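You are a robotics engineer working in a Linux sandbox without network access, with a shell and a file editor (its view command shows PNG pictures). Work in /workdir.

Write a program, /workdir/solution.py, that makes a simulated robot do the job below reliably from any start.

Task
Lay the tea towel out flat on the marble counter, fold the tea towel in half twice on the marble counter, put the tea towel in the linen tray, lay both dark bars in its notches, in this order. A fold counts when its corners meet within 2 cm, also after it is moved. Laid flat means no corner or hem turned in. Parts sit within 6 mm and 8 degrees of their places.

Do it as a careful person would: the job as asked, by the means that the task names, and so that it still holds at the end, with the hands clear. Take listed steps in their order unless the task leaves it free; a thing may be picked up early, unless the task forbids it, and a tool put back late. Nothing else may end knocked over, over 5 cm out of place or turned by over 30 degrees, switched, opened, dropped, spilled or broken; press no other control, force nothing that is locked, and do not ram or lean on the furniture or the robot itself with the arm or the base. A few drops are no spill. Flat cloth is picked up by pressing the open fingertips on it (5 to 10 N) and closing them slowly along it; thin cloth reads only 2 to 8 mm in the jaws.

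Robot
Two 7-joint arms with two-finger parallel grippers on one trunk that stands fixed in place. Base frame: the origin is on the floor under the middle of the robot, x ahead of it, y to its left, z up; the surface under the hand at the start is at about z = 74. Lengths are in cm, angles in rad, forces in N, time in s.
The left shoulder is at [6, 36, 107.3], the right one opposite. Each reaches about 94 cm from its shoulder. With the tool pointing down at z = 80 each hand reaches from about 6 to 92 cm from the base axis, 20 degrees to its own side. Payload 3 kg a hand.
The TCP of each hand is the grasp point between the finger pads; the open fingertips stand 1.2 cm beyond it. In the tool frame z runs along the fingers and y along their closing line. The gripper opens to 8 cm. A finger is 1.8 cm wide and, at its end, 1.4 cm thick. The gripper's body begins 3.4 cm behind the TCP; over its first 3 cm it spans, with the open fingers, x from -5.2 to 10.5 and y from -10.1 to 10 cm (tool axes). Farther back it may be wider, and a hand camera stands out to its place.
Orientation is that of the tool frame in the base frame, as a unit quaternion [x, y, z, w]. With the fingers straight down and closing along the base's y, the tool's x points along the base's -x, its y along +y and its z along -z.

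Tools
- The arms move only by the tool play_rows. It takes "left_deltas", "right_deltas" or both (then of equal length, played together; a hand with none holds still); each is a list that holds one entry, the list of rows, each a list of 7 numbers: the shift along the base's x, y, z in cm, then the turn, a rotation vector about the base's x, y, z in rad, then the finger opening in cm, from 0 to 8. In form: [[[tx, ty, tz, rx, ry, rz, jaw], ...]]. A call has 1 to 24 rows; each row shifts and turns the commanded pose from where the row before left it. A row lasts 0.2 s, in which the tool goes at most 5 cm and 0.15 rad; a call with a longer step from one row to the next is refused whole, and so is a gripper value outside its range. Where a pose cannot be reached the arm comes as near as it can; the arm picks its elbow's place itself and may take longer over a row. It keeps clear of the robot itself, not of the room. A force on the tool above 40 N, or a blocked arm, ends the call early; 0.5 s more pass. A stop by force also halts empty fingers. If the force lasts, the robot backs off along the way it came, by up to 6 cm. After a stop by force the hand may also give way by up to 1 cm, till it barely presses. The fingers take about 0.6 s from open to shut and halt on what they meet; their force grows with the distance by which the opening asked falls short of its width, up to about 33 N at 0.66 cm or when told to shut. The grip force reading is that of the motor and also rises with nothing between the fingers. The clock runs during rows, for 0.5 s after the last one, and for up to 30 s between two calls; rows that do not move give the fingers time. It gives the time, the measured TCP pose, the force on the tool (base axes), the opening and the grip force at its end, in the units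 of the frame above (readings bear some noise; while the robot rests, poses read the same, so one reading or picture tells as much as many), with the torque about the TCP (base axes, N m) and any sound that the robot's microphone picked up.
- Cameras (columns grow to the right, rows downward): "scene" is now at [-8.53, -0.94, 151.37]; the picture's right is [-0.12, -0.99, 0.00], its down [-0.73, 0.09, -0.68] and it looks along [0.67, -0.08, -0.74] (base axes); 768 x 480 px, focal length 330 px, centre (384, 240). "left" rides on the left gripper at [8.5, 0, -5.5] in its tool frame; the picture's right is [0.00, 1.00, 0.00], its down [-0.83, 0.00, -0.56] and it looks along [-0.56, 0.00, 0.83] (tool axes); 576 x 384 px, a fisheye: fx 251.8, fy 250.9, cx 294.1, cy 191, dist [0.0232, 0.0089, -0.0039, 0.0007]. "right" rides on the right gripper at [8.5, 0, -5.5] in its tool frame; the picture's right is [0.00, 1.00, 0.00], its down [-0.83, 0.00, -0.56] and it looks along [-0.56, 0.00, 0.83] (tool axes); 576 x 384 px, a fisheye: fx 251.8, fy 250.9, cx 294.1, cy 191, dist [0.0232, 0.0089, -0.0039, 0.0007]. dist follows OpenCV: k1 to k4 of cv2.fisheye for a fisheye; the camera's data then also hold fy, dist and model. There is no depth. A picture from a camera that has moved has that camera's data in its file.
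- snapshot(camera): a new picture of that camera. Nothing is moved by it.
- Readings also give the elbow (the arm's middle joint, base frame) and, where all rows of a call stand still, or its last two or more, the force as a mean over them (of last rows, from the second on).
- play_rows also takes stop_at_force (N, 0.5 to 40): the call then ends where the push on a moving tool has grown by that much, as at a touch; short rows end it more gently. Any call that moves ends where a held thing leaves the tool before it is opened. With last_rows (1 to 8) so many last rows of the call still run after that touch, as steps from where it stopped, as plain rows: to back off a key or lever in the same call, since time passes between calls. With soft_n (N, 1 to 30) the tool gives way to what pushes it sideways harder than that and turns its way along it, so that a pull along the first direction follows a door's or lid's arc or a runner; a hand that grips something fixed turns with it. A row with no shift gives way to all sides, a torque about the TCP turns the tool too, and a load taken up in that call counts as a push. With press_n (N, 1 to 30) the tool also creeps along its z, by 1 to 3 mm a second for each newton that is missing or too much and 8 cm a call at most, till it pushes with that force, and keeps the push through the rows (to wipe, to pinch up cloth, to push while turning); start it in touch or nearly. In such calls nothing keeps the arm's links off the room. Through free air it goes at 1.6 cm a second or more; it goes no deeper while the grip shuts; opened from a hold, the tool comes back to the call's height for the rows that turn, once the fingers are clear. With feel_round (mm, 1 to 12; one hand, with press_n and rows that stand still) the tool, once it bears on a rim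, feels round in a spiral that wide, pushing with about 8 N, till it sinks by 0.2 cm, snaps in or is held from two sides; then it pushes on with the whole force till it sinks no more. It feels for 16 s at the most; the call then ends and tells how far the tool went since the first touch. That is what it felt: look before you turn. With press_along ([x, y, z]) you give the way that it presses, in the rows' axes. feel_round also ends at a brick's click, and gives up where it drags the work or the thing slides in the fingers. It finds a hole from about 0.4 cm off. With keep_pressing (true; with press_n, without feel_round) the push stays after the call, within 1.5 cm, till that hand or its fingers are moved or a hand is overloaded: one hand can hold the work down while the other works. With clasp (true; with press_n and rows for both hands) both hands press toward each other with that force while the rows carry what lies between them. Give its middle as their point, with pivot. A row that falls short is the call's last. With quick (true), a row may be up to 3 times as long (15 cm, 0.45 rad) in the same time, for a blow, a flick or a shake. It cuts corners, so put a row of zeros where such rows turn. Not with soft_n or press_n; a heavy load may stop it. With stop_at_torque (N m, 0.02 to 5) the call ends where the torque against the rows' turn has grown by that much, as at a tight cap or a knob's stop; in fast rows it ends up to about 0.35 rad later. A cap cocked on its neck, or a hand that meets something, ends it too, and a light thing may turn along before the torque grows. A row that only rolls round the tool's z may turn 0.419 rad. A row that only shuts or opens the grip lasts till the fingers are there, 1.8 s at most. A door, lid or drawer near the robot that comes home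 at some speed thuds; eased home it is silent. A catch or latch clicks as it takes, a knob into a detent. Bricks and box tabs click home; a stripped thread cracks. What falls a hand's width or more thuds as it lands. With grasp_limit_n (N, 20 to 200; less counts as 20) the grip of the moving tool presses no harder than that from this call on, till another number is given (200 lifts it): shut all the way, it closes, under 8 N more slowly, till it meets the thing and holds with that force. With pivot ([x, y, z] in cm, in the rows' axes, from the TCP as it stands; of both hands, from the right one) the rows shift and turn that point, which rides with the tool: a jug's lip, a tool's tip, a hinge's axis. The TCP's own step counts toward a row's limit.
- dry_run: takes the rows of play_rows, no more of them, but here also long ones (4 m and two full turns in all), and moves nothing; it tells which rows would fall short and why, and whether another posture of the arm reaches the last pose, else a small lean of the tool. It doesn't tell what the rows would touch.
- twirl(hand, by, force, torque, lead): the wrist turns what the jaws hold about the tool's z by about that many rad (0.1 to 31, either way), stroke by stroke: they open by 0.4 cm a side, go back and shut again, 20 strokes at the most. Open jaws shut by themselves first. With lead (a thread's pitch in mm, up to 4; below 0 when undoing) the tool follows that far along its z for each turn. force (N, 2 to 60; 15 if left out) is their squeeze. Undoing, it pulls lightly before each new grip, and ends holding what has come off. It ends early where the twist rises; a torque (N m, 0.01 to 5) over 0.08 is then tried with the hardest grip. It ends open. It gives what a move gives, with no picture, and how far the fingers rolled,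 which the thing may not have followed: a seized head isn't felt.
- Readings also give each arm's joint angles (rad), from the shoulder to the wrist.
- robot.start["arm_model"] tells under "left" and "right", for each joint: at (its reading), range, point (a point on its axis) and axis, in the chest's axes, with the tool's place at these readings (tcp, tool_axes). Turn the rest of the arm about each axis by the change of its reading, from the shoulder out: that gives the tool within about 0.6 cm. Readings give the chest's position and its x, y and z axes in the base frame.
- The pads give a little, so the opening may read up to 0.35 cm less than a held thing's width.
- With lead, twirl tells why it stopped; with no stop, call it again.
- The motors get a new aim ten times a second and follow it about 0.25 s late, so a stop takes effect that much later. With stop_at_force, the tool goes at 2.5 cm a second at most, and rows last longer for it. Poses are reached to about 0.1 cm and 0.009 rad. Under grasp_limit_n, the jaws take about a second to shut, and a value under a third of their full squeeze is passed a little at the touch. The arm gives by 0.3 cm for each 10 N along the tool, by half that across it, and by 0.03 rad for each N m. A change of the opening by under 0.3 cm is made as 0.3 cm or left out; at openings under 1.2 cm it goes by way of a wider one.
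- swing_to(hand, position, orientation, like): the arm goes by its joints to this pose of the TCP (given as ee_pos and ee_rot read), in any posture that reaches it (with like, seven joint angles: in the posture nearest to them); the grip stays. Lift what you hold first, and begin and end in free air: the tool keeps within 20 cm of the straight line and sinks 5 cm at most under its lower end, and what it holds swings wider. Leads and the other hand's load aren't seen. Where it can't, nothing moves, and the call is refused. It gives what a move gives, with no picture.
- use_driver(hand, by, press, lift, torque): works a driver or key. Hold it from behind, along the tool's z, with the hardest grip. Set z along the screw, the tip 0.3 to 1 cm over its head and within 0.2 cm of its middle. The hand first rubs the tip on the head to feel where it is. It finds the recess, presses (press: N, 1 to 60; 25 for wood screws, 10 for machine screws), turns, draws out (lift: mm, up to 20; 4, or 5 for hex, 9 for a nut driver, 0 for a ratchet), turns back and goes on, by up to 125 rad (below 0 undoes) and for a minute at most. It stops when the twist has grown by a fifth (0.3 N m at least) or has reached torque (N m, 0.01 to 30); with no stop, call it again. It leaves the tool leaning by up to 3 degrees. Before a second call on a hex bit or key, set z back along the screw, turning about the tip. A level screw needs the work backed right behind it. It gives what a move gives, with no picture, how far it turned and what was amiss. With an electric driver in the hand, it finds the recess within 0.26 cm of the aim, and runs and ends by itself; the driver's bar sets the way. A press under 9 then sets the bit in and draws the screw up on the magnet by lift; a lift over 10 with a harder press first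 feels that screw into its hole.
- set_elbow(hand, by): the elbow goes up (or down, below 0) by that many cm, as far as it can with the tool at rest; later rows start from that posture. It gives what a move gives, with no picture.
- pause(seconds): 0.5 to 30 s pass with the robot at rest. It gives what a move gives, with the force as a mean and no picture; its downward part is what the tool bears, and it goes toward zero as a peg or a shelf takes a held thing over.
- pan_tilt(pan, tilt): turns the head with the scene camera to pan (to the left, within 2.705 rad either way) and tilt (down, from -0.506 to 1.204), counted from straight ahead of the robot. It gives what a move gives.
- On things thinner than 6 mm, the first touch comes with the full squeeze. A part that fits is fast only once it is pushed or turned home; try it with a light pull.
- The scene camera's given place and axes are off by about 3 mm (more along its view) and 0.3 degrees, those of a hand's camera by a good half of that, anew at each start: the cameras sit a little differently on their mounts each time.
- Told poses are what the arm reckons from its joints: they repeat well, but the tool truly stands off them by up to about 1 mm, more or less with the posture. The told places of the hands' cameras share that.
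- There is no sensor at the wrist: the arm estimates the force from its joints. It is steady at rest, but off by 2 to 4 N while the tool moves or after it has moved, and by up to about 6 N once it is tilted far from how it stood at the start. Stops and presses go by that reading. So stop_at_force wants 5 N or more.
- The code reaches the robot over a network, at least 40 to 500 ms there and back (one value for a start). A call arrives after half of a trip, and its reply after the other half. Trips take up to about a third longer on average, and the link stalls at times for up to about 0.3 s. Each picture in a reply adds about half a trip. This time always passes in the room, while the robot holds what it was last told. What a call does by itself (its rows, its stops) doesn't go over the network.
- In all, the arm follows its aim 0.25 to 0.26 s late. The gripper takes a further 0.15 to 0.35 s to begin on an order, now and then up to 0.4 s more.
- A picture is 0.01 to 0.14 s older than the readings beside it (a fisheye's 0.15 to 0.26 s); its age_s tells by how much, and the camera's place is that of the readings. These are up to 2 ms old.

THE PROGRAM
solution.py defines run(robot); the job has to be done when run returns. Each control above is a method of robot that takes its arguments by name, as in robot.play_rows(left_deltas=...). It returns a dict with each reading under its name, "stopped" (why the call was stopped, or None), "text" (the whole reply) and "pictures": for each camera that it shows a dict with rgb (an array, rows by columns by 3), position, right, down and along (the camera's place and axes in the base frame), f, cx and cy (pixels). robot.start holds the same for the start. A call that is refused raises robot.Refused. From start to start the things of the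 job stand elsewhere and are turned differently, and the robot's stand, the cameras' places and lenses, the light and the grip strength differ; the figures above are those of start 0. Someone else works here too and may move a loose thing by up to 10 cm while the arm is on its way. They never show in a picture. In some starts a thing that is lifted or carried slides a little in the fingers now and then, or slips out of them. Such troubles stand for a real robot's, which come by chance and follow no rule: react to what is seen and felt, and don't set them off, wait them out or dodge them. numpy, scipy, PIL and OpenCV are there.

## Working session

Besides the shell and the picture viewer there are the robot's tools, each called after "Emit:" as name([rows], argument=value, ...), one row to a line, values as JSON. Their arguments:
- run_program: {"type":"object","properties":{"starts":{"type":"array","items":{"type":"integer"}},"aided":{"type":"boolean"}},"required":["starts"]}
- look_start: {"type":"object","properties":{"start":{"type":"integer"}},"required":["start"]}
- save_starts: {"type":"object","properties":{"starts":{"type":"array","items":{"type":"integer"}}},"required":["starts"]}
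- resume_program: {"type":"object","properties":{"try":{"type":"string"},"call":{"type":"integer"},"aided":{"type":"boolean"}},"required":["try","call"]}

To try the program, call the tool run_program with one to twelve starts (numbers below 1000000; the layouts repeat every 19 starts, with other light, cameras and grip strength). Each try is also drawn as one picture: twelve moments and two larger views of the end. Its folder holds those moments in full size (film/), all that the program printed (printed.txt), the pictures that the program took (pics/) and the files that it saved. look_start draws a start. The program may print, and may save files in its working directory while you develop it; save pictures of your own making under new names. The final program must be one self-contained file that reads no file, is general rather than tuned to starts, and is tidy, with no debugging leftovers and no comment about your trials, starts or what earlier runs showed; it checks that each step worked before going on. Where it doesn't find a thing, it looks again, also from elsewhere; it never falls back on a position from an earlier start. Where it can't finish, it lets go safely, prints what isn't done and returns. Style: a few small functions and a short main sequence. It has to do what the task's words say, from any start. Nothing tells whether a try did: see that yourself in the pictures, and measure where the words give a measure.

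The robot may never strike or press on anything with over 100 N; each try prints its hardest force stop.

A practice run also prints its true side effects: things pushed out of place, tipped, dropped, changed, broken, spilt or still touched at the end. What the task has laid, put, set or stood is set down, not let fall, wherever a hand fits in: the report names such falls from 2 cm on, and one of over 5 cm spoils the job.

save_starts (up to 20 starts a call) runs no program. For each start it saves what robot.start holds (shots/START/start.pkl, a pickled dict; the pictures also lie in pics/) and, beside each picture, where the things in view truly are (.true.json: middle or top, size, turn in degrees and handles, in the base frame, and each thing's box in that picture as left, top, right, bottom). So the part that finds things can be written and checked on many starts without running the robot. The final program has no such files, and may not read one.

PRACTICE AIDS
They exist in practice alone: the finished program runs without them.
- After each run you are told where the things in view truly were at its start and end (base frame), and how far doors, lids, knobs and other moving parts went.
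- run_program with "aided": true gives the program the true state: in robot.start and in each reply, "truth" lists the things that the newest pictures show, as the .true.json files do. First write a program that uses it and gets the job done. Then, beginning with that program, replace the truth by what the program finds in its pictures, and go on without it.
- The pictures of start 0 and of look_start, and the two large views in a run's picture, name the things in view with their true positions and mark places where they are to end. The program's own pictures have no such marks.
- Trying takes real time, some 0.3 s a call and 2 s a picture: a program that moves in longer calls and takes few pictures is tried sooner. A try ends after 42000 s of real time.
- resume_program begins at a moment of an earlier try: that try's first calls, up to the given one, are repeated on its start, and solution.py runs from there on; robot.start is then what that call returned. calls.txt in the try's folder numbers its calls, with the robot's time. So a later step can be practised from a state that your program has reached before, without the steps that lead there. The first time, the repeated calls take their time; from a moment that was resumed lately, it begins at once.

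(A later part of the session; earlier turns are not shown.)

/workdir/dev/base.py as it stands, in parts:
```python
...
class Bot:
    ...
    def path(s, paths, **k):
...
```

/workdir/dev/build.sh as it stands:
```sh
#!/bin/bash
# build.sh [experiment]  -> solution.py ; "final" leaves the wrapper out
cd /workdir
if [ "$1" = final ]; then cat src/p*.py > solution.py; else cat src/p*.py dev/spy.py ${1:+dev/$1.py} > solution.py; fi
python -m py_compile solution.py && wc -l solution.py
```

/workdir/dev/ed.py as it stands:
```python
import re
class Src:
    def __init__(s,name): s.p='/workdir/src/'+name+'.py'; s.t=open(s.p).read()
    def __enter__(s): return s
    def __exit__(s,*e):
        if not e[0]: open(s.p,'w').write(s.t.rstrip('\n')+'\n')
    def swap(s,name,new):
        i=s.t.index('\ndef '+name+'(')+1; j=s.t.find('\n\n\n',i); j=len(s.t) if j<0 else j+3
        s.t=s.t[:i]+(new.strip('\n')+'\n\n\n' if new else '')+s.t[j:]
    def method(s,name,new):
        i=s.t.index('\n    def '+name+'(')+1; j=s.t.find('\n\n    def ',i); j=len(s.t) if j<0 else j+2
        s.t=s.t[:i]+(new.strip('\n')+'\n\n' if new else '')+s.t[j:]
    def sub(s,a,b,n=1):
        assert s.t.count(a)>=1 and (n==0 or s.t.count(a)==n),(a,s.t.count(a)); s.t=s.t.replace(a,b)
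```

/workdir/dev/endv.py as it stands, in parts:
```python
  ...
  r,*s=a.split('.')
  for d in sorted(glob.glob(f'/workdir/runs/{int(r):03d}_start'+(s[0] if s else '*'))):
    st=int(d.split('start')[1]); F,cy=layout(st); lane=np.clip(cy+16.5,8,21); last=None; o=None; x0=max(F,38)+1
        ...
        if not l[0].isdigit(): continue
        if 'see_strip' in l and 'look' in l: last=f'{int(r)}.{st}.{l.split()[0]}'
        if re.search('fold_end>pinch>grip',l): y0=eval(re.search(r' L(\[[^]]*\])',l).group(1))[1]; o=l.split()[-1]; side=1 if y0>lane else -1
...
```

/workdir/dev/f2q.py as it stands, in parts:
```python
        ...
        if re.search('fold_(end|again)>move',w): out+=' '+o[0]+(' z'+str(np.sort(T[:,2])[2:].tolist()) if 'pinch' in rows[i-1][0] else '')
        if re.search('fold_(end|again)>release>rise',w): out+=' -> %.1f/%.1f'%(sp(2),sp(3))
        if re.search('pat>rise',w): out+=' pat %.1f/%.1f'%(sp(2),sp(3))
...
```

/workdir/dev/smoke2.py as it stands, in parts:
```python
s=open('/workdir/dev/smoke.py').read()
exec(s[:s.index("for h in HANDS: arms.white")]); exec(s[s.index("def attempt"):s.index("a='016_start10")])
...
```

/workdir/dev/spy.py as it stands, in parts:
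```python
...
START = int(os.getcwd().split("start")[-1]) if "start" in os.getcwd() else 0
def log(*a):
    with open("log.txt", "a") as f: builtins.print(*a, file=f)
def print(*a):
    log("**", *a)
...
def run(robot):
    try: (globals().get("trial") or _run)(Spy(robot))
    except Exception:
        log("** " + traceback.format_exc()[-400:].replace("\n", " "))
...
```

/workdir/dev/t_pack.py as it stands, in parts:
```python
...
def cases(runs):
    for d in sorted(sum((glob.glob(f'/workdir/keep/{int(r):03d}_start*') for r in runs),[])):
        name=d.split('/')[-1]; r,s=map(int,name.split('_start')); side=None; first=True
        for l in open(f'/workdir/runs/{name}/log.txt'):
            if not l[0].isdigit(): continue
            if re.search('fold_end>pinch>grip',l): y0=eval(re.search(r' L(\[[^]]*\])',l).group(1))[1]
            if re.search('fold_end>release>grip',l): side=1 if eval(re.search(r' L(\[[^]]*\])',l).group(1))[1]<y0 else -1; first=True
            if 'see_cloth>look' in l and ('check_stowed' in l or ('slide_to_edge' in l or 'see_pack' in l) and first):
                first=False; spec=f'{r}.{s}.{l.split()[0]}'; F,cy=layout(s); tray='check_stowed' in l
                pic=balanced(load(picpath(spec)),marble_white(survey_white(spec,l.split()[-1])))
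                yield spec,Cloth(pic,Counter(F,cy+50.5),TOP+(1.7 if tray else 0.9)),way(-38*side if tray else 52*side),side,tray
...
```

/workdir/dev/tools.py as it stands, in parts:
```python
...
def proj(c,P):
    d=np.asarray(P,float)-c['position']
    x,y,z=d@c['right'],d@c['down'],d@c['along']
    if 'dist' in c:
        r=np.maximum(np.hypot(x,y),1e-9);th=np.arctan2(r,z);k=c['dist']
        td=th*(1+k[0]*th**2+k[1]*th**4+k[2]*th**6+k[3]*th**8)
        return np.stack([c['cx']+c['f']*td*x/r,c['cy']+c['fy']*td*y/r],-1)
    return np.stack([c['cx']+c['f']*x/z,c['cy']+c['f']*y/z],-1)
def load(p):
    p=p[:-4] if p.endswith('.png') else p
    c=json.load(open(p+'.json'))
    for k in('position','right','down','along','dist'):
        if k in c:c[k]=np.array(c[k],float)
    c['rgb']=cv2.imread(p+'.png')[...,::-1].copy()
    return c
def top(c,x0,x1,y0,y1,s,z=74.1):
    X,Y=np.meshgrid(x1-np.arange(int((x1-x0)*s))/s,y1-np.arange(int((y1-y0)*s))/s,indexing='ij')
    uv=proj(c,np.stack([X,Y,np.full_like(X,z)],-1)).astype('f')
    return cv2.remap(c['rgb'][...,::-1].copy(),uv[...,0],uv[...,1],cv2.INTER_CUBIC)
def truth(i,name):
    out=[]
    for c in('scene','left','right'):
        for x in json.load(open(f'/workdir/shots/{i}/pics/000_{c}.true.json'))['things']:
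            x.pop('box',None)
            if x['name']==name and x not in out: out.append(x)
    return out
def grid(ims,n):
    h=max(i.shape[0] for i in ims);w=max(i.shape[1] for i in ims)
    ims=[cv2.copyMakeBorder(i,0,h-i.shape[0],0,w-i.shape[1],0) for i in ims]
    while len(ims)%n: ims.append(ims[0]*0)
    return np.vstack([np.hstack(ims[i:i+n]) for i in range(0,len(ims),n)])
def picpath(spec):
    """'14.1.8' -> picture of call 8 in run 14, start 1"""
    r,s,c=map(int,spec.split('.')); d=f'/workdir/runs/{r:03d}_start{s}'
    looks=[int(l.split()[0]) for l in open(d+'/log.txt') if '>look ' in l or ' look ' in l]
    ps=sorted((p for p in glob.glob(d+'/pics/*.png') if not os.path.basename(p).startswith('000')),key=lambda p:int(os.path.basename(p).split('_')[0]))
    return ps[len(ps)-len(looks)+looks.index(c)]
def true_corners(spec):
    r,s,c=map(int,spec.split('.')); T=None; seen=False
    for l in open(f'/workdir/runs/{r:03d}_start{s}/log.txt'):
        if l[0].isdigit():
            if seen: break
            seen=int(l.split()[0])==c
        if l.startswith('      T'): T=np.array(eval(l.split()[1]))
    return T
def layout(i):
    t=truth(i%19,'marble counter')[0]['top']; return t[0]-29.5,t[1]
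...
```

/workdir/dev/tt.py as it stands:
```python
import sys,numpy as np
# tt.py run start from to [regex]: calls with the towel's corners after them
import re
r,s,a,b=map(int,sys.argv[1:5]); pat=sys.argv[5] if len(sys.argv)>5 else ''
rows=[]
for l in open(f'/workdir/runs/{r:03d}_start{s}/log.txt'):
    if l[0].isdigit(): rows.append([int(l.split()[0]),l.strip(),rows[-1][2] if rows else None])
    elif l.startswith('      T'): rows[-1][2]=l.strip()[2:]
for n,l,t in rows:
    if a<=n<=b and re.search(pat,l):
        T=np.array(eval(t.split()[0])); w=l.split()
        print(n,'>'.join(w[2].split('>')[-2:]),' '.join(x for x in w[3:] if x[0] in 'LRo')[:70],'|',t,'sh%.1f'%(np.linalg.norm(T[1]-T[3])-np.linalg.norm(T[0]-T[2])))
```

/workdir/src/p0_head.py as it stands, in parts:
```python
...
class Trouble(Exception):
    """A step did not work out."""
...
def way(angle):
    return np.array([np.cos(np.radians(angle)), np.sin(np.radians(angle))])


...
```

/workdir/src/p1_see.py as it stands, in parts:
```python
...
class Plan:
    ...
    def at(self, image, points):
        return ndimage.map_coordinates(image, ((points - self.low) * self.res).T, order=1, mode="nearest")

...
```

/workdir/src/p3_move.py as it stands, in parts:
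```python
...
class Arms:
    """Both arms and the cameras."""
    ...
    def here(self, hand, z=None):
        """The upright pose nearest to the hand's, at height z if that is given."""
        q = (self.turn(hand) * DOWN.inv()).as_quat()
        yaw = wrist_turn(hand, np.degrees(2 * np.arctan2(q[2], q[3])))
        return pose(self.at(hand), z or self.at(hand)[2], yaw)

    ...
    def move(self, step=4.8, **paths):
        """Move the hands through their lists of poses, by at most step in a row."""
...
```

View /workdir/v/a.png

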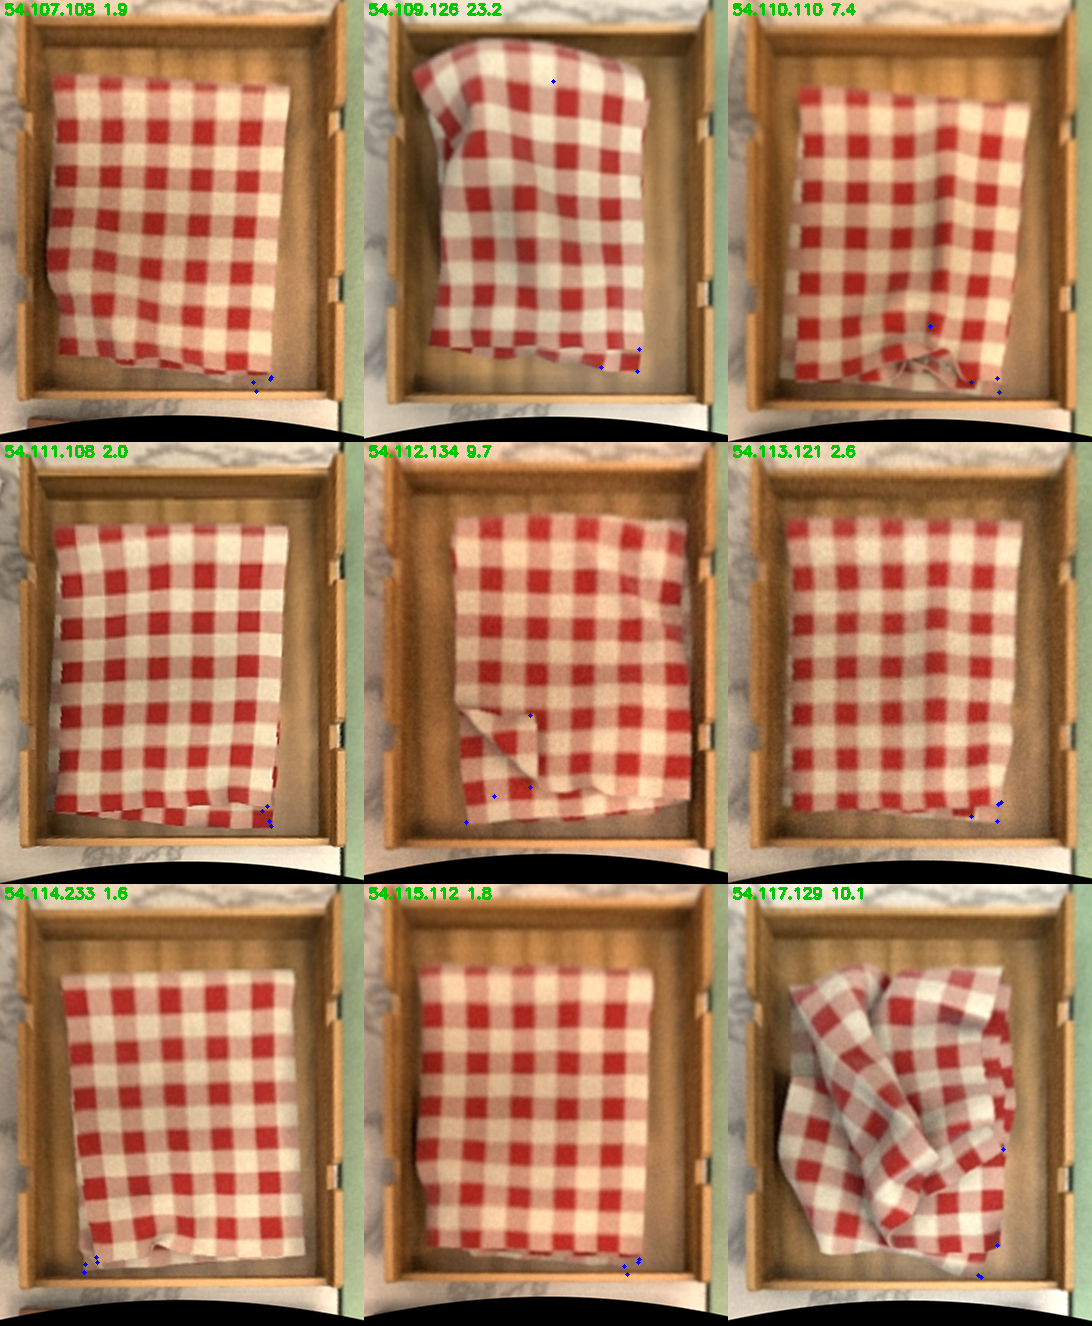

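```bash
cd /workdir; cat > dev/packv.py <<'EOF'
import sys;sys.path.insert(0,'/workdir/dev')
from tools import *
import re
# packv.py cols scale regex run[.start]... : plan views centred on the towel, with the true corners
ims=[]; k=float(sys.argv[2])
for a in sys.argv[4:]:
    r,*s=a.split('.')
    for d in sorted(glob.glob(f'/workdir/runs/{int(r):03d}_start'+(s[0] if s else '*'))):
        st=int(d.split('start')[1])
        for l in open(d+'/log.txt'):
            if l[0].isdigit() and 'see_cloth>look' in l and re.search(sys.argv[3],l):
                spec=f'{int(r)}.{st}.{l.split()[0]}'; F,cy=layout(st); c=load(picpath(spec))
                x,y=c['position'][0]+8.5,c['position'][1]; H=float(os.environ.get('H',16)); W=float(os.environ.get('W',16))
                im=top(c,x-H-2,x+H-2,y-W,y+W,k,74.9); im=np.clip(im.astype('f')*210/np.percentile(im,90),0,255).astype('u1')
                T=true_corners(spec)
                if T is not None:
                    for i,p in enumerate(T): cv2.circle(im,(int((y+W-p[1])*k),int((x+H-2-p[0])*k)),2,[(255,0,0),(0,160,0),(0,0,0),(255,0,255)][i],-1)
                    spec+=' %.1f/%.1f'%tuple(max(np.linalg.norm((a-b)[:n]) for a in T for b in T) for n in (2,3))
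                cv2.putText(im,spec,(4,14),0,.5,(0,200,0),2); ims.append(im)
cv2.imwrite('/workdir/v/a.png',grid(ims,int(sys.argv[1])))
EOF
python dev/packv.py 5 10 'see_pack' 54.109 54.110 54.112 54.117 54.113; python dev/tt.py 54 109 108 122; python dev/tt.py 54 110 92 106; tail -12 runs/054_start116/log.txt | cut -c1-220; tail -12 runs/054_start119/log.txt | cut -c1-220
```

```text
108 view>move L[54.8,12.0,98.9] o1.49 | [[43.2,3.9,71.5],[41.6,4.3,71.9],[42.3,4.4,73.3],[43.5,4.4,71.9]] 0.24 78.1 sh-0.2
109 see_cloth>look  | [[43.2,3.9,71.5],[41.6,4.3,71.9],[42.3,4.4,73.3],[43.5,4.4,71.9]] 0.24 78.1 sh-0.2
110 see_tray>move R[56.2,-28.8,106.0] o7.94 | [[43.2,3.9,71.5],[41.6,4.3,71.9],[42.3,4.4,73.3],[43.5,4.4,71.9]] 0.24 78.1 sh-0.2
111 see_tray>look  | [[43.2,3.9,71.5],[41.6,4.3,71.9],[42.3,4.4,73.3],[43.5,4.4,71.9]] 0.24 78.1 sh-0.2
112 take_end>move L[55.3,47.0,104.0] o1.49 R[41.4,10.9,82.0] o7.94 | [[43.2,3.9,71.5],[41.6,4.3,71.9],[42.3,4.4,73.3],[43.5,4.4,71.9]] 0.24 78.1 sh-0.2
113 take_end>move R[44.6,11.0,73.6] o7.94 | [[43.2,3.9,71.5],[41.6,4.3,71.9],[42.3,4.4,73.3],[43.5,4.4,71.9]] 0.24 78.1 sh-0.2
114 take_end R[43.8,11.0,75.2] o1.15 | [[42.7,4.9,71.8],[41.4,5.3,72.4],[42.0,4.6,74.4],[43.6,4.4,71.7]] 0.24 78.1 sh-0.2
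115 take_end>grip R[43.9,11.0,75.2] o0.4 | [[42.9,5.0,71.8],[41.7,5.5,72.1],[42.0,4.6,74.5],[43.7,4.4,71.7]] 0.24 78.1 sh-0.6
116 take_end>move R[59.2,10.9,104.0] o0.4 | [[54.8,6.0,104.0],[55.1,5.8,105.1],[63.0,5.6,104.2],[57.7,3.5,81.7]] 0.1 105.7 sh15.4
117 lay_in_tray>move R[85.2,-32.4,101.9] o0.4 | [[80.5,-36.7,101.6],[80.9,-37.1,102.9],[87.1,-39.1,102.5],[82.0,-34.9,78.3]] 0.11 103.6 sh17.6
118 lay_in_tray>rest  | [[80.7,-36.9,101.5],[81.0,-37.3,102.9],[87.9,-38.6,102.4],[84.7,-33.9,78.2]] 0.1 103.6 sh17.8
119 lay_in_tray>move R[66.8,-32.3,80.3] o0.4 | [[62.8,-35.7,78.3],[63.5,-37.6,79.4],[67.8,-39.0,82.2],[84.7,-32.6,75.0]] 0.21 82.2 sh15.1
120 lay_in_tray>feel R[65.2,-32.4,78.4] o0.4 | [[61.7,-35.6,75.9],[62.0,-37.7,77.0],[65.3,-39.2,80.0],[84.1,-32.6,75.1]] 0.22 80.1 sh16.2
121 release>grip R[65.2,-32.4,78.4] o4.0 | [[62.0,-36.2,74.9],[61.7,-38.3,75.2],[63.4,-38.8,75.4],[84.1,-32.6,75.1]] 0.22 79.8 sh20.1
122 rise>move R[65.2,-32.4,88.0] o4.0 | [[62.1,-36.3,74.9],[61.8,-39.0,74.9],[63.5,-39.2,75.2],[84.1,-32.6,75.1]] 0.23 79.8 sh20.0
92 view>move L[60.1,12.0,99.0] o1.48 | [[47.3,4.0,73.5],[47.0,6.3,74.8],[47.3,4.8,74.1],[48.0,4.5,73.7]] 0.26 76.8 sh1.3
93 see_cloth>look  | [[47.3,4.0,73.5],[47.0,6.3,74.8],[47.3,4.8,74.1],[48.0,4.5,73.7]] 0.26 76.8 sh1.3
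94 see_tray>move R[61.5,-29.5,106.1] o8.0 | [[47.3,4.0,73.5],[47.0,6.3,74.8],[47.3,4.8,74.1],[48.0,4.5,73.7]] 0.26 76.8 sh1.3
95 see_tray>look  | [[47.3,4.0,73.5],[47.0,6.3,74.8],[47.3,4.8,74.1],[48.0,4.5,73.7]] 0.26 76.8 sh1.3
96 take_end>move L[60.5,47.0,104.0] o1.48 R[46.6,11.2,81.9] o8.0 | [[47.3,4.0,73.5],[47.0,6.3,74.8],[47.3,4.8,74.1],[48.0,4.5,73.7]] 0.26 76.8 sh1.3
97 take_end>move R[50.0,11.2,73.7] o8.0 | [[47.3,4.0,73.5],[47.0,6.3,74.8],[47.3,4.8,74.1],[48.0,4.5,73.7]] 0.26 76.8 sh1.3
98 take_end R[49.2,11.2,75.2] o1.33 | [[47.4,4.2,73.8],[47.5,6.5,75.4],[47.5,4.7,75.7],[48.2,4.6,73.9]] 0.25 76.6 sh0.6
99 take_end>grip R[49.2,11.2,75.3] o0.49 | [[47.3,4.3,74.0],[47.6,6.6,75.6],[48.1,4.6,77.0],[48.1,4.7,74.0]] 0.25 77.0 sh-0.6
100 take_end>move R[64.5,11.2,103.8] o0.49 | [[59.8,6.6,104.4],[63.7,6.6,105.2],[68.1,5.9,104.3],[59.2,10.6,102.0]] 0.09 105.3 sh-1.5
101 lay_in_tray>move R[90.0,-31.9,102.0] o0.49 | [[84.8,-33.0,100.2],[87.9,-35.9,102.7],[92.0,-38.4,103.2],[84.7,-32.5,99.7]] 0.09 103.4 sh-3.9
102 lay_in_tray>rest  | [[85.0,-32.3,100.1],[87.9,-36.0,102.6],[91.9,-38.6,103.0],[84.7,-31.9,99.9]] 0.09 103.4 sh-3.9
103 lay_in_tray>move R[71.4,-32.2,80.3] o0.49 | [[67.5,-37.5,79.4],[71.1,-36.9,81.6],[73.9,-38.3,81.6],[69.7,-33.6,75.2]] 0.23 81.7 sh0.5
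104 lay_in_tray>feel R[70.0,-32.1,78.4] o0.49 | [[66.2,-38.0,78.5],[69.1,-36.7,79.7],[72.4,-38.4,79.6],[70.2,-33.6,74.9]] 0.23 79.7 sh-0.5
105 release>grip R[70.0,-32.1,78.4] o3.99 | [[65.6,-38.2,77.5],[67.9,-36.7,79.1],[67.9,-39.0,78.8],[70.3,-33.6,74.9]] 0.24 79.1 sh3.0
106 rise>move R[70.0,-32.1,88.0] o3.99 | [[65.2,-38.9,75.4],[66.0,-36.7,77.1],[66.3,-38.7,76.5],[70.3,-33.6,74.9]] 0.25 77.7 sh4.2
241 [594] fold_again>see_strip>move R[50.3,-31.1,104.1] F[0,0,-1] o5.99
242 [596] fold_again>see_strip>view>move L[54.3,12.7,103.0] F[1,2,-1] o1.46
243 [0] fold_again>see_strip>view>see_cloth>look left
   in_order [[44.7,35.3],[44.4,-9.7],[61.6,-9.7],[61.9,35.3]] sides [45.0,17.2,45.0,17.2]
244 [599] fold_again>fold_end>pinch>touch_down>move L[52.9,-7.6,99.4] F[1,0,0] o5.27
** Starting over with the towel: the left hand did not get where it was sent
245 [600] put_down>release>grip L[52.9,-7.6,99.4] F[1,0,0] o3.97 R[50.3,-31.2,104.1] F[-1,-1,0] o4.0
246 [601] put_down>release>rise>move L[52.9,-7.6,99.4] F[1,2,-1] o3.97 R[50.3,-31.2,104.1] F[-1,-1,-1] o4.0
247 [605] put_down>move L[50.2,38.7,104.0] F[0,2,-2] o3.97 R[50.3,-31.3,104.0] F[1,0,0] o4.0
** Not done: the towel is not folded and in the tray, and no bar is laid
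248 [606] release>grip L[50.2,38.8,103.9] F[0,1,-2] o3.97 R[50.3,-31.2,104.0] F[1,0,0] o4.0
249 [608] release>rise>move L[50.2,38.8,103.9] F[0,1,-2] o3.97 R[50.3,-31.2,104.0] F[0,0,0] o4.0
64 [135] fold_once>release>rise>move L[66.2,27.8,88.1] F[1,-3,-1] o5.97 R[66.2,-11.9,88.0] F[1,1,2] o6.04
65 [138] fold_again>see_strip>move R[55.2,-35.9,104.0] F[1,0,1] o6.04
66 [140] fold_again>see_strip>view>move L[59.3,8.1,103.0] F[1,-1,0] o1.52
67 [0] fold_again>see_strip>view>see_cloth>look left
   in_order [[50.7,31.4],[49.9,-14.3],[67.0,-14.3],[67.3,30.9]] sides [45.6,17.1,45.1,16.7]
** Starting over with the towel: the towel is out of shape
68 [142] put_down>release>grip L[59.3,8.0,103.0] F[0,0,0] o4.03 R[55.2,-35.9,104.0] F[-1,0,2] o4.07
69 [143] put_down>release>rise>move L[59.3,8.1,103.0] F[0,0,0] o4.03 R[55.2,-35.9,104.0] F[0,1,2] o4.07
70 [145] put_down>move L[55.1,34.0,103.9] F[2,-3,-1] o4.03 R[55.3,-36.1,104.0] F[-1,-1,2] o4.07
** Not done: the towel is not folded and in the tray, and no bar is laid
71 [145] release>grip L[55.2,34.0,103.9] F[1,-3,-1] o4.03 R[55.3,-36.0,104.0] F[-1,0,1] o4.07
72 [146] release>rise>move L[55.2,34.0,103.9] F[0,-2,-1] o4.03 R[55.3,-36.0,104.0] F[0,-1,2] o4.07
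```

View /workdir/v/a.png

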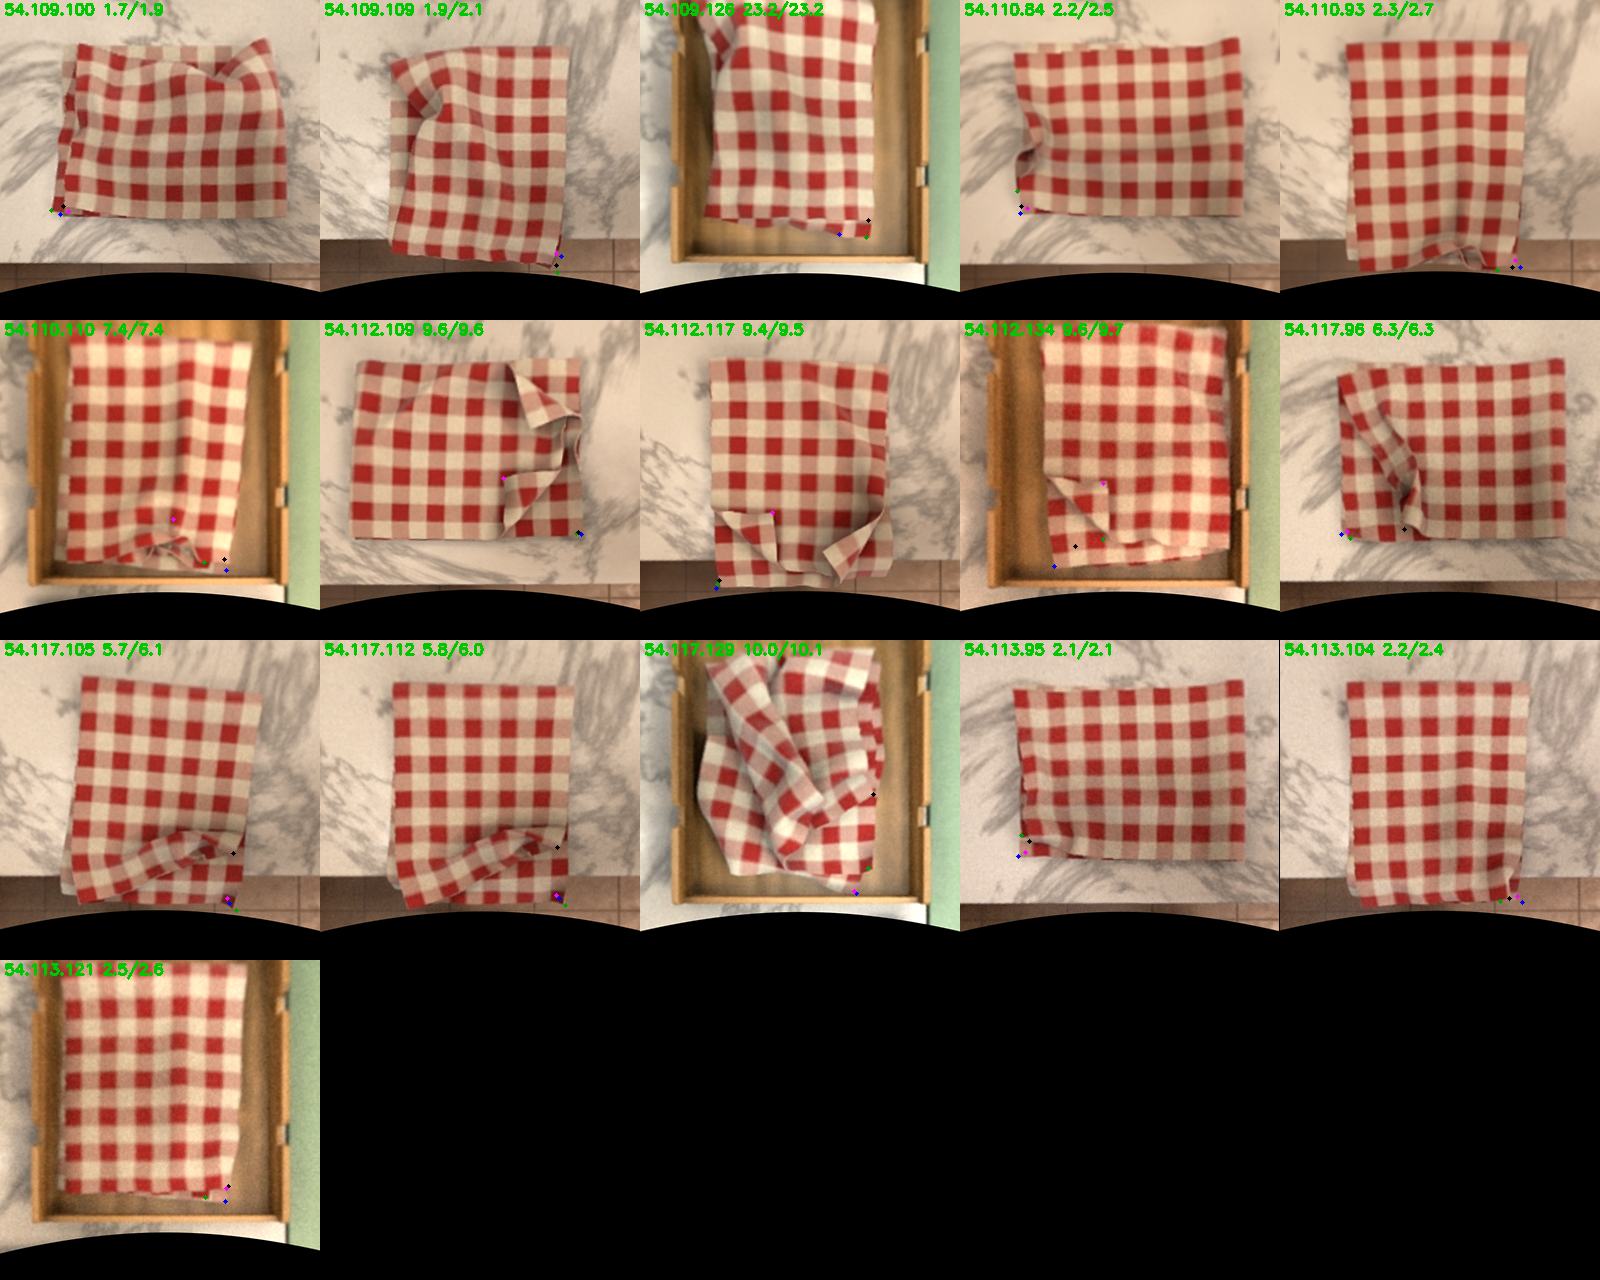

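```bash
cd /workdir; cat > /tmp/l.py <<'EOF'
import sys;sys.path.insert(0,'/workdir/dev')
from tools import *
names=set()
for i in range(19):
    F,cy=layout(i)
    for c in('scene','left','right'):
        for x in json.load(open(f'/workdir/shots/{i}/pics/000_{c}.true.json'))['things']: names.add(x['name'])
    L=truth(i,'mailer leaflet')
    print(i,F,cy,L[0] if L else None)
print(names)
ims=[]
for i in (9,1,14,0,8,15):
    F,cy=layout(i); c=load(f'/workdir/shots/{i}/pics/000_scene'); im=top(c,F-5,F+62,cy-55,cy+60,4.5,74); cv2.putText(im,str(i),(4,14),0,.5,(0,200,0),2); ims.append(im)
cv2.imwrite('/workdir/v/a.png',grid(ims,3))
EOF
python /tmp/l.py
```

```text
0 45.5 -9.0 None
1 35.400000000000006 1.0 {'name': 'mailer leaflet', 'centre': [78.6, 12.8, 88.7], 'size': [42.0, 12.6, 29.3], 'yaw': -93.0, 'tilt': 0, 'foot_top_z': [74.0, 103.3]}
2 40.400000000000006 -4.0 None
3 40.5 -9.0 None
4 40.5 -4.0 {'name': 'mailer leaflet', 'centre': [87.5, -2.2, 88.7], 'size': [42.0, 12.6, 29.3], 'yaw': -99.0, 'tilt': 0, 'foot_top_z': [74.0, 103.3]}
5 45.5 -9.0 {'name': 'mailer leaflet', 'centre': [93.9, 4.0, 88.7], 'size': [42.0, 12.6, 29.3], 'yaw': -86.0, 'tilt': 0, 'foot_top_z': [74.0, 103.3]}
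6 40.5 -14.0 {'name': 'mailer leaflet', 'centre': [86.4, -7.9, 88.7], 'size': [42.0, 12.6, 29.3], 'yaw': -98.0, 'tilt': 0, 'foot_top_z': [74.0, 103.3]}
7 30.5 -14.0 None
8 40.400000000000006 -4.0 {'name': 'mailer leaflet', 'centre': [83.2, 5.1, 88.7], 'size': [42.0, 12.6, 29.3], 'yaw': -91.0, 'tilt': 0, 'foot_top_z': [74.0, 103.3]}
9 35.400000000000006 1.0 {'name': 'mailer leaflet', 'centre': [77.1, 3.1, 88.7], 'size': [42.0, 12.6, 29.3], 'yaw': -77.0, 'tilt': 0, 'foot_top_z': [74.0, 103.3]}
10 45.400000000000006 1.0 {'name': 'mailer leaflet', 'centre': [92.6, 14.0, 88.7], 'size': [42.0, 12.6, 29.3], 'yaw': -85.0, 'tilt': 0, 'foot_top_z': [74.0, 103.3]}
11 40.400000000000006 -14.0 None
12 40.400000000000006 1.0 {'name': 'mailer leaflet', 'centre': [89.1, 0.5, 88.7], 'size': [42.0, 12.6, 29.3], 'yaw': -80.0, 'tilt': 0, 'foot_top_z': [74.0, 103.3]}
13 50.400000000000006 1.0 None
14 45.400000000000006 6.0 {'name': 'mailer leaflet', 'centre': [89.5, 16.8, 88.7], 'size': [42.0, 12.6, 29.3], 'yaw': -84.0, 'tilt': 0, 'foot_top_z': [74.0, 103.3]}
15 50.400000000000006 6.0 None
16 45.400000000000006 -4.0 None
17 40.5 -4.0 {'name': 'mailer leaflet', 'centre': [86.6, 6.6, 88.7], 'size': [42.0, 12.6, 29.3], 'yaw': -77.0, 'tilt': 0, 'foot_top_z': [74.0, 103.3]}
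18 45.400000000000006 -4.0 None
{'mailer leaflet', 'marble counter', 'linen tray', 'wing nut', 'pusher block', 'thick washer', 'dark bar', 'copper hopper', 'grounds drawer', 'tea towel', 'hopper lid'}
```

View /workdir/v/a.png

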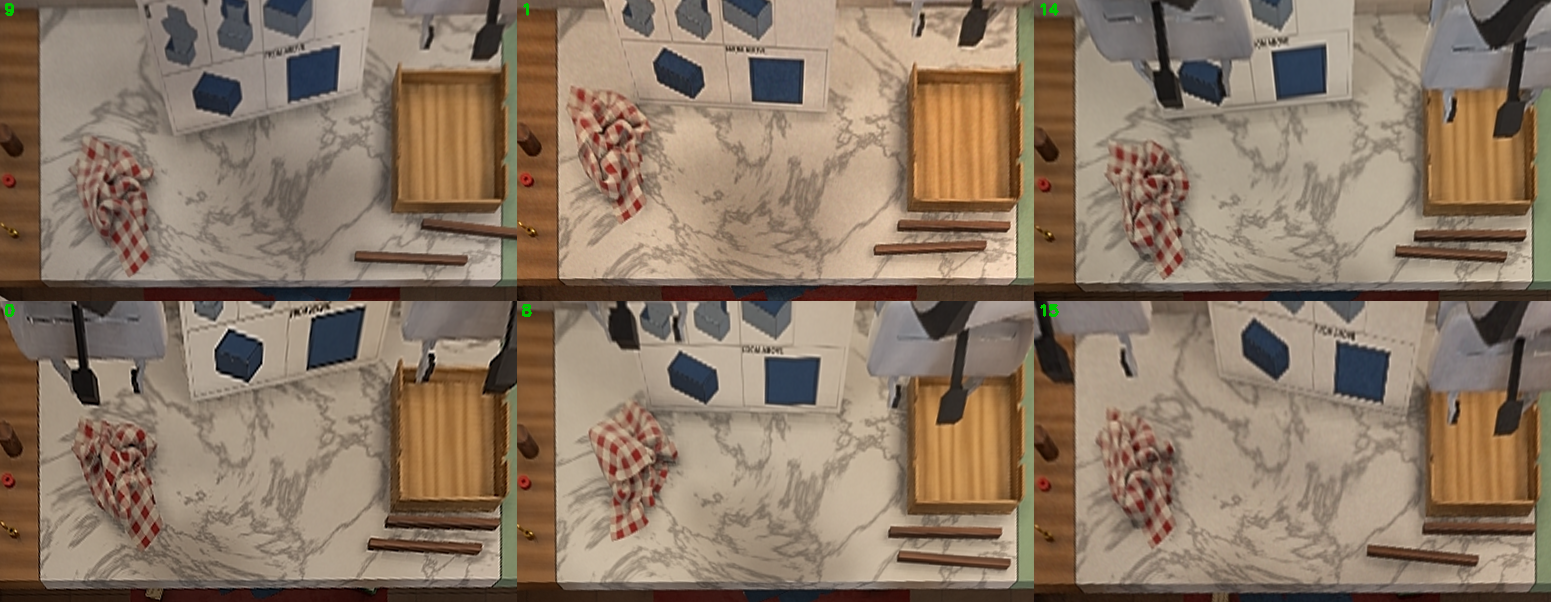

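```bash
cd /workdir; cat > dev/f1q.py <<'EOF'
import sys,glob,re,numpy as np
# fold 1: offset of the top corner from the bottom one at both ends; fold 2: the four corners about their mean (inward, across)
for d in sorted(sum((glob.glob(f'runs/{int(r):03d}_start*') for r in sys.argv[1:]),[])):
    rows=[]
    if not glob.glob(d+'/log.txt'): continue
    for l in open(d+'/log.txt'):
        if l[0].isdigit(): rows.append([l.strip(),rows[-1][1] if rows else None])
        elif l.startswith('      T'): rows[-1][1]=np.array(eval(l.split()[1]))
    out='';flat=None
    for i,(l,T) in enumerate(rows):
        w=l.split()[2]; o=re.findall(r' o(\S+)',l)
        if re.search('fold_once>move',w) and flat is None:
            flat=T; near=np.argsort(T[:,0])[:2]; far=np.argsort(T[:,0])[2:]
            nl,nr=near[np.argsort(-T[near,1])]; fl,fr=far[np.argsort(-T[far,1])]
            u=T[nl]-T[nr]+T[fl]-T[fr]; v=T[fl]+T[fr]-T[nl]-T[nr]
            out+=' shear %4.1f'%(35*(u@v)/np.linalg.norm(u)/np.linalg.norm(v))
        if re.search('fold_once>pinch>grip',w) and len(o)>1:
            P=[np.array(eval(p)) for p in re.findall(r' [LR](\[[^]]*\])',l)]
            out+=' o %s %s'%tuple(o)
        if re.search('fold_once>release>rise',w):
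            out+=' L%s R%s'%(np.round(T[fl]-T[nl],1).tolist(),np.round(T[fr]-T[nr],1).tolist()); flat=None
    if out: print(d[5:].replace('_start','.'),out.replace(', ',','))
EOF
python dev/f1q.py 46 47 50 52 53 54
```

```text
046.19  shear -1.3 o 0.27 0.48 L[1.0,0.3,0.0] R[-3.3,0.0,0.2]
046.20  shear -1.1 o 0.61 0.48 L[0.8,-0.6,0.0] R[0.3,-0.8,-0.1]
046.25  shear -1.8 o 0.57 0.65 L[-2.5,-0.6,-0.3] R[-3.6,-1.8,-1.0]
046.27  shear -1.3 o 0.48 0.51 L[1.4,-0.9,-0.1] R[1.0,-1.0,-0.1]
046.31  shear -1.2 o 0.36 0.48 L[0.9,-0.6,-0.5] R[0.8,-1.1,0.2]
046.33  shear -0.1 o 0.47 0.46 L[-3.1,0.6,-0.2] R[-2.6,-0.4,-0.8]
047.38  shear -2.0 o 0.48 0.35 L[3.2,-3.2,-0.9] R[0.7,-1.6,-1.5]
047.39  shear -1.0 o 0.23 0.25 L[0.3,-0.5,-0.7] R[0.4,-1.1,-0.8]
047.41  shear -1.2 o 0.27 0.27 L[0.7,-0.5,-0.4] R[0.1,-0.9,-0.1] shear -0.1 o 0.2 0.23 L[0.4,0.3,-0.6] R[-1.0,0.6,-0.7]
047.42  shear  0.3 o 0.47 0.43 L[1.0,0.8,-0.7] R[1.0,0.2,-0.2]
047.45  shear -1.5 o 0.42 0.35 L[0.5,-0.7,-0.5] R[0.2,-1.1,-0.1]
047.48  shear -1.3 o 0.22 0.25 L[0.8,-0.5,-0.9] R[0.1,-1.1,0.3] shear -1.1 o 0.53 0.5 L[1.2,-0.4,-1.0] R[0.3,-1.2,0.1]
047.51  shear -1.1 o 0.48 0.28 L[0.6,-0.6,-0.6] R[0.2,-0.8,-0.1]
047.52  shear -1.3 o 0.61 0.4 L[0.3,-0.8,-0.5] R[0.8,-1.3,0.0]
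047.53  shear -0.6 o 0.51 0.24 L[0.2,0.4,0.0] R[0.2,-0.9,-0.1]
047.55  shear -1.4 o 0.41 0.24 L[0.5,-0.6,-0.1] R[0.3,-1.4,-0.5] shear  1.7 o 0.2 0.26 L[-0.3,0.7,-1.4] R[1.4,1.6,-0.7]
047.56  shear -1.2 o 0.36 0.52 L[1.1,-0.6,0.0] R[0.6,-1.0,-0.6] shear  0.8 o 0.22 0.47 L[0.2,1.0,0.0] R[1.3,0.1,-0.8]
050.57  shear -1.8 o 0.21 0.42 L[0.7,-1.1,0.0] R[0.3,-1.2,0.5]
050.58  shear -1.1 o 0.38 0.5 L[1.1,-0.6,0.0] R[0.5,-1.3,-1.0]
050.59  shear -1.5 o 0.22 0.49 L[0.7,-1.0,0.0] R[0.1,-1.3,-1.3]
050.60  shear -1.2 o 0.32 0.41 L[0.7,-0.5,-0.3] R[0.0,-1.0,-1.3]
050.62  shear -1.0 o 0.24 0.56 L[0.6,-0.8,-0.2] R[0.5,-0.8,-0.2]
050.63  shear -0.8 o 0.41 0.54 L[2.8,-2.2,-0.4] R[1.3,-0.8,0.7]
050.65  shear  0.4 o 0.24 0.24 L[0.6,0.0,-0.7] R[1.8,1.6,-1.3]
050.67  shear -1.2 o 0.46 0.44 L[0.7,-0.8,0.1] R[0.6,-0.8,0.0]
050.68  shear -0.8 o 0.37 0.37 L[0.4,-0.7,-0.5] R[0.1,-0.6,0.0]
050.70  shear -1.0 o 0.3 0.45 L[0.4,-0.8,-0.9] R[0.5,-1.1,-1.0]
050.72  shear -1.4 o 0.35 0.42 L[0.7,-0.9,0.0] R[0.0,-1.0,-0.3]
052.64  shear -1.6 o 0.22 0.34 L[0.6,-0.9,0.0] R[-0.3,-0.7,-0.2]
052.66  shear -1.8 o 0.42 0.45 L[-2.7,-1.0,-0.2] R[-3.4,-0.9,-0.4]
052.69  shear -0.8 o 0.48 0.38 L[-0.1,-0.5,-1.1] R[-0.4,-1.0,0.0]
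052.71  shear -1.3 o 0.21 0.22 L[0.5,-1.1,0.0] R[0.1,-0.8,0.3]
052.73  shear -1.0 o 0.48 0.54 L[0.3,-0.9,-0.2] R[0.2,-0.6,0.1]
052.74  shear -1.2 o 0.38 0.45 L[0.6,-0.8,0.0] R[0.0,-0.7,-0.6]
052.76  shear -1.1 o 0.41 0.28 L[0.5,-0.8,0.0] R[-0.1,-0.7,-0.2]
052.77  shear -0.7 o 0.56 0.66 L[0.1,-0.6,-0.2] R[0.1,-0.4,-0.5]
052.78  shear  1.1 o 0.4 0.24 L[-0.1,0.8,-0.2] R[0.6,0.0,-0.7]
052.79  shear -1.1 o 0.46 0.44 L[0.3,-0.8,0.0] R[0.4,-1.2,-0.4]
053.81  shear -0.8 o 0.25 0.58 L[0.0,-0.6,-1.2] R[-0.1,-1.0,-0.2]
053.82  shear -0.4 o 0.61 0.49 L[0.0,-0.6,-0.3] R[0.1,-0.7,-0.5]
053.84  shear -1.1 o 0.21 0.49 L[-0.2,-0.5,-1.2] R[-0.1,-1.3,-0.2]
053.86  shear -1.1 o 0.34 0.56 L[0.3,-0.4,-0.2] R[-0.4,-0.6,-0.3]
053.88  shear -1.4 o 0.56 0.56 L[-0.1,-0.8,-0.7] R[-0.2,-1.2,-0.2]
053.89  shear -1.0 o 0.22 0.23 L[0.1,-0.9,-0.3] R[0.0,-0.7,-0.1]
053.91  shear -1.1 o 0.51 0.44 L[0.2,-0.8,-0.1] R[-0.2,-0.8,-0.3]
053.92  shear -0.8 o 0.48 0.29 L[0.3,-0.9,0.0] R[0.1,-1.2,-0.8]
053.93  shear -0.8 o 0.25 0.52 L[0.6,-0.7,0.0] R[0.2,-0.4,-0.6]
054.107  shear -1.4 o 0.23 0.23 L[0.2,-0.8,-0.6] R[0.0,-1.2,-0.2]
054.109  shear -0.9 o 0.22 0.22 L[0.3,-0.8,0.0] R[0.1,-0.7,-0.1]
054.110  shear -1.1 o 0.23 0.21 L[0.5,-0.8,0.0] R[-0.2,-0.7,-0.2]
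054.111  shear -1.3 o 0.26 0.23 L[0.6,-1.0,0.0] R[0.0,-0.7,-0.3]
054.112  shear -0.6 o 0.44 0.24 L[0.1,0.1,-0.1] R[0.1,-0.2,0.0]
054.113  shear -1.0 o 0.56 0.52 L[0.3,-0.8,0.0] R[0.3,-0.8,-1.0]
054.114  shear  0.5 o 0.48 0.41 L[0.0,0.5,-0.2] R[0.2,0.3,-0.3]
054.115  shear -1.1 o 0.4 0.43 L[0.2,-0.7,-0.2] R[-0.2,-0.8,-0.3]
054.116  shear -0.1 o 0.22 0.24 L[-0.5,-0.2,-0.1] R[0.5,-0.3,0.0]
054.117  shear -1.4 o 0.35 0.48 L[0.3,-0.6,-0.2] R[-0.3,-1.3,-0.2]
054.119  shear -1.4 o 0.23 0.23 L[-1.4,-1.7,-0.5] R[0.1,-1.2,0.2]
```

```bash
cd /workdir; cat > /tmp/e2.py <<'EOF'
import sys; sys.path.insert(0,'dev')
from ed import Src
with Src('p3_move') as s:
    s.swap('pose','''
def pose(at, z, yaw, lean=0.0, pitch=0.0):
    """A hand's pose: it faces the heading yaw; its fingers point down, but to the right by lean and ahead by pitch."""
    return np.array([at[0], at[1], z, yaw, lean, pitch], float)
''')
    s.sub('Rotation.from_euler("xz", [-spot[4], spot[3]], degrees=True)','Rotation.from_euler("xyz", [-spot[4], -spot[5], spot[3]], degrees=True)')
    s.sub("x, y, height, yaw, _ = self.here(hand)","x, y, height, yaw = self.here(hand)[:4]")
EOF
python /tmp/e2.py; cat > dev/z1.py <<'EOF'
def trial(robot):
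    arms = Arms(robot)
    F, lane = {7: (30.5, 8), 15: (50.4, 21), 3: (40.5, 8)}[START % 19]
    def pair(mid, z, turn, span, lean, pitch):
        mid = np.array(mid)
        return dict(left=[pose(mid + span / 2 * way(turn), z, turn - 180, 0, pitch)], right=[pose(mid - span / 2 * way(turn), z, turn + 90, lean)])
    steep = np.clip(3.5 * (F - 1.9 - 18), 25, 65)
    arms.jaw.update(left=0, right=0)
    for mid, z, turn, lean, pitch in (((F + 15, lane), 100, 90, 30, 0), ((F + 15, lane), 100, 90, 30, 20), ((F + 15, lane), 100, 90, 45, 10), ((F - 4, lane), 97, 90, 45, 20), ((F + 15, lane), 100, 45, 45, 20),
                                      ((F + 8, lane), 88, 0, steep, 0), ((F + 8, lane), 88, 0, steep, 12)):
        try:
            for span in (28, 20, 17, 15, 14, 13, 12, 10):
                m = np.array(mid) + (span / 2 - 7) * way(turn)
                arms.move(**pair(m, z, turn, span, lean, pitch))
                got = np.linalg.norm(arms.at("left") - arms.at("right"))
                if abs(got - span) > 0.3: raise Trouble("short")
        except Trouble as t: pass
        print(mid, turn, lean, pitch, "span", span, "got", np.linalg.norm(arms.at("left") - arms.at("right")).round(1), arms.state["text"][:200].replace("\n", " "))
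        with suppress(Trouble): arms.move(**pair(np.array(mid) + 7 * way(turn), z + 3, turn, 28, lean, pitch))
EOF
dev/build.sh z1
```

```text
1343 solution.py
```

Emit:
run_program(starts=[7,15,3], aided=true)

```text
start 7: the program ran to its end; ended at 74 s after 63 calls; force stops 0; side effects: none; picture: runs/055_start7/film.png
truly, at the start (base frame, cm): tea towel middle [57.1, 19.9, 76.0], its own corners [[41.4, 24.2, 74.1], [53.5, 14.0, 74.1], [69.8, 21.6, 74.1], [62.9, 31.0, 74.1]], 24% lying open; marble counter top [60.0, -14.0, 74.0], turned 90.0 degrees; linen tray top [58.5, -52.0, 74.8], turned -90.0 degrees; dark bar middle [34.4, -50.7, 74.8], turned -100.0 degrees; dark bar middle [40.2, -51.5, 74.8], turned -90.0 degrees; linen tray middle [58.5, -52.0, 76.3], turned -90.0 degrees
truly, at the end (base frame, cm): tea towel middle [57.1, 19.9, 76.0], its own corners [[41.4, 24.2, 74.1], [53.5, 14.0, 74.1], [69.8, 21.6, 74.1], [62.9, 31.0, 74.1]], 24% lying open; marble counter top [60.0, -14.0, 74.0], turned 90.0 degrees; linen tray top [58.5, -52.0, 74.8], turned -90.0 degrees; dark bar middle [34.4, -50.7, 74.8], turned -100.0 degrees; dark bar middle [40.2, -51.5, 74.8], turned -90.0 degrees; mailer leaflet middle [78.5, -10.1, 88.7], turned -98.0 degrees; pusher block middle [59.0, 42.5, 75.8], turned -90.0 degrees; wing nut middle [40.0, 42.5, 75.2], turned -120.0 degrees; thick washer middle [51.5, 43.5, 74.4], turned -90.0 degrees

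start 15: the program ran to its end; ended at 92 s after 63 calls; force stops 0; side effects: none; picture: runs/055_start15/film.png
truly, at the start (base frame, cm): tea towel middle [73.4, 42.6, 76.2], its own corners [[57.6, 40.1, 74.1], [70.2, 35.9, 74.1], [83.6, 50.1, 74.1], [77.6, 47.2, 78.1]], 21% lying open; marble counter top [79.9, 6.0, 74.0], turned 90.0 degrees; linen tray top [78.5, -32.0, 74.8], turned -90.0 degrees; dark bar middle [55.4, -19.7, 74.8], turned -96.0 degrees; dark bar middle [61.2, -32.0, 74.8], turned -91.0 degrees; linen tray middle [78.5, -32.0, 76.3], turned -90.0 degrees; grounds drawer middle [61.4, -57.8, 76.3], turned -90.0 degrees; wing nut middle [60.0, 62.5, 75.2], turned -120.0 degrees
truly, at the end (base frame, cm): tea towel middle [73.4, 42.6, 76.2], its own corners [[57.6, 40.1, 74.1], [70.2, 35.9, 74.1], [83.6, 50.1, 74.1], [77.6, 47.2, 78.1]], 21% lying open; marble counter top [79.9, 6.0, 74.0], turned 90.0 degrees; linen tray top [78.5, -32.0, 74.8], turned -90.0 degrees; dark bar middle [55.4, -19.7, 74.8], turned -96.0 degrees; dark bar middle [61.2, -32.0, 74.8], turned -91.0 degrees; mailer leaflet middle [96.9, 2.9, 88.7], turned -102.0 degrees; pusher block middle [79.0, 62.5, 75.8], turned -90.0 degrees

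start 3: the program ran to its end; ended at 81 s after 63 calls; force stops 0; side effects: none; picture: runs/055_start3/film.png
truly, at the start (base frame, cm): tea towel middle [62.3, 28.4, 76.2], its own corners [[47.6, 22.1, 74.1], [62.6, 21.6, 74.1], [68.8, 38.5, 74.1], [63.6, 25.6, 79.7]], 22% lying open; marble counter top [70.0, -9.0, 74.0], turned 90.0 degrees; linen tray top [68.5, -47.0, 74.8], turned -90.0 degrees; dark bar middle [43.6, -43.6, 74.8], turned -92.0 degrees; dark bar middle [49.4, -45.6, 74.8], turned -79.0 degrees; linen tray middle [68.5, -47.0, 76.3], turned -90.0 degrees
truly, at the end (base frame, cm): tea towel middle [62.3, 28.4, 76.2], its own corners [[47.6, 22.1, 74.1], [62.6, 21.6, 74.1], [68.8, 38.5, 74.1], [63.6, 25.6, 79.7]], 22% lying open; marble counter top [70.0, -9.0, 74.0], turned 90.0 degrees; linen tray top [68.5, -47.0, 74.8], turned -90.0 degrees; dark bar middle [43.6, -43.6, 74.8], turned -92.0 degrees; dark bar middle [49.4, -45.6, 74.8], turned -79.0 degrees; mailer leaflet middle [87.4, -3.2, 88.7], turned -86.0 degrees; pusher block middle [69.0, 47.5, 75.8], turned -90.0 degrees; wing nut middle [50.0, 47.5, 75.2], turned -120.0 degrees; thick washer middle [61.5, 48.5, 74.4], turned -90.0 degrees
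```

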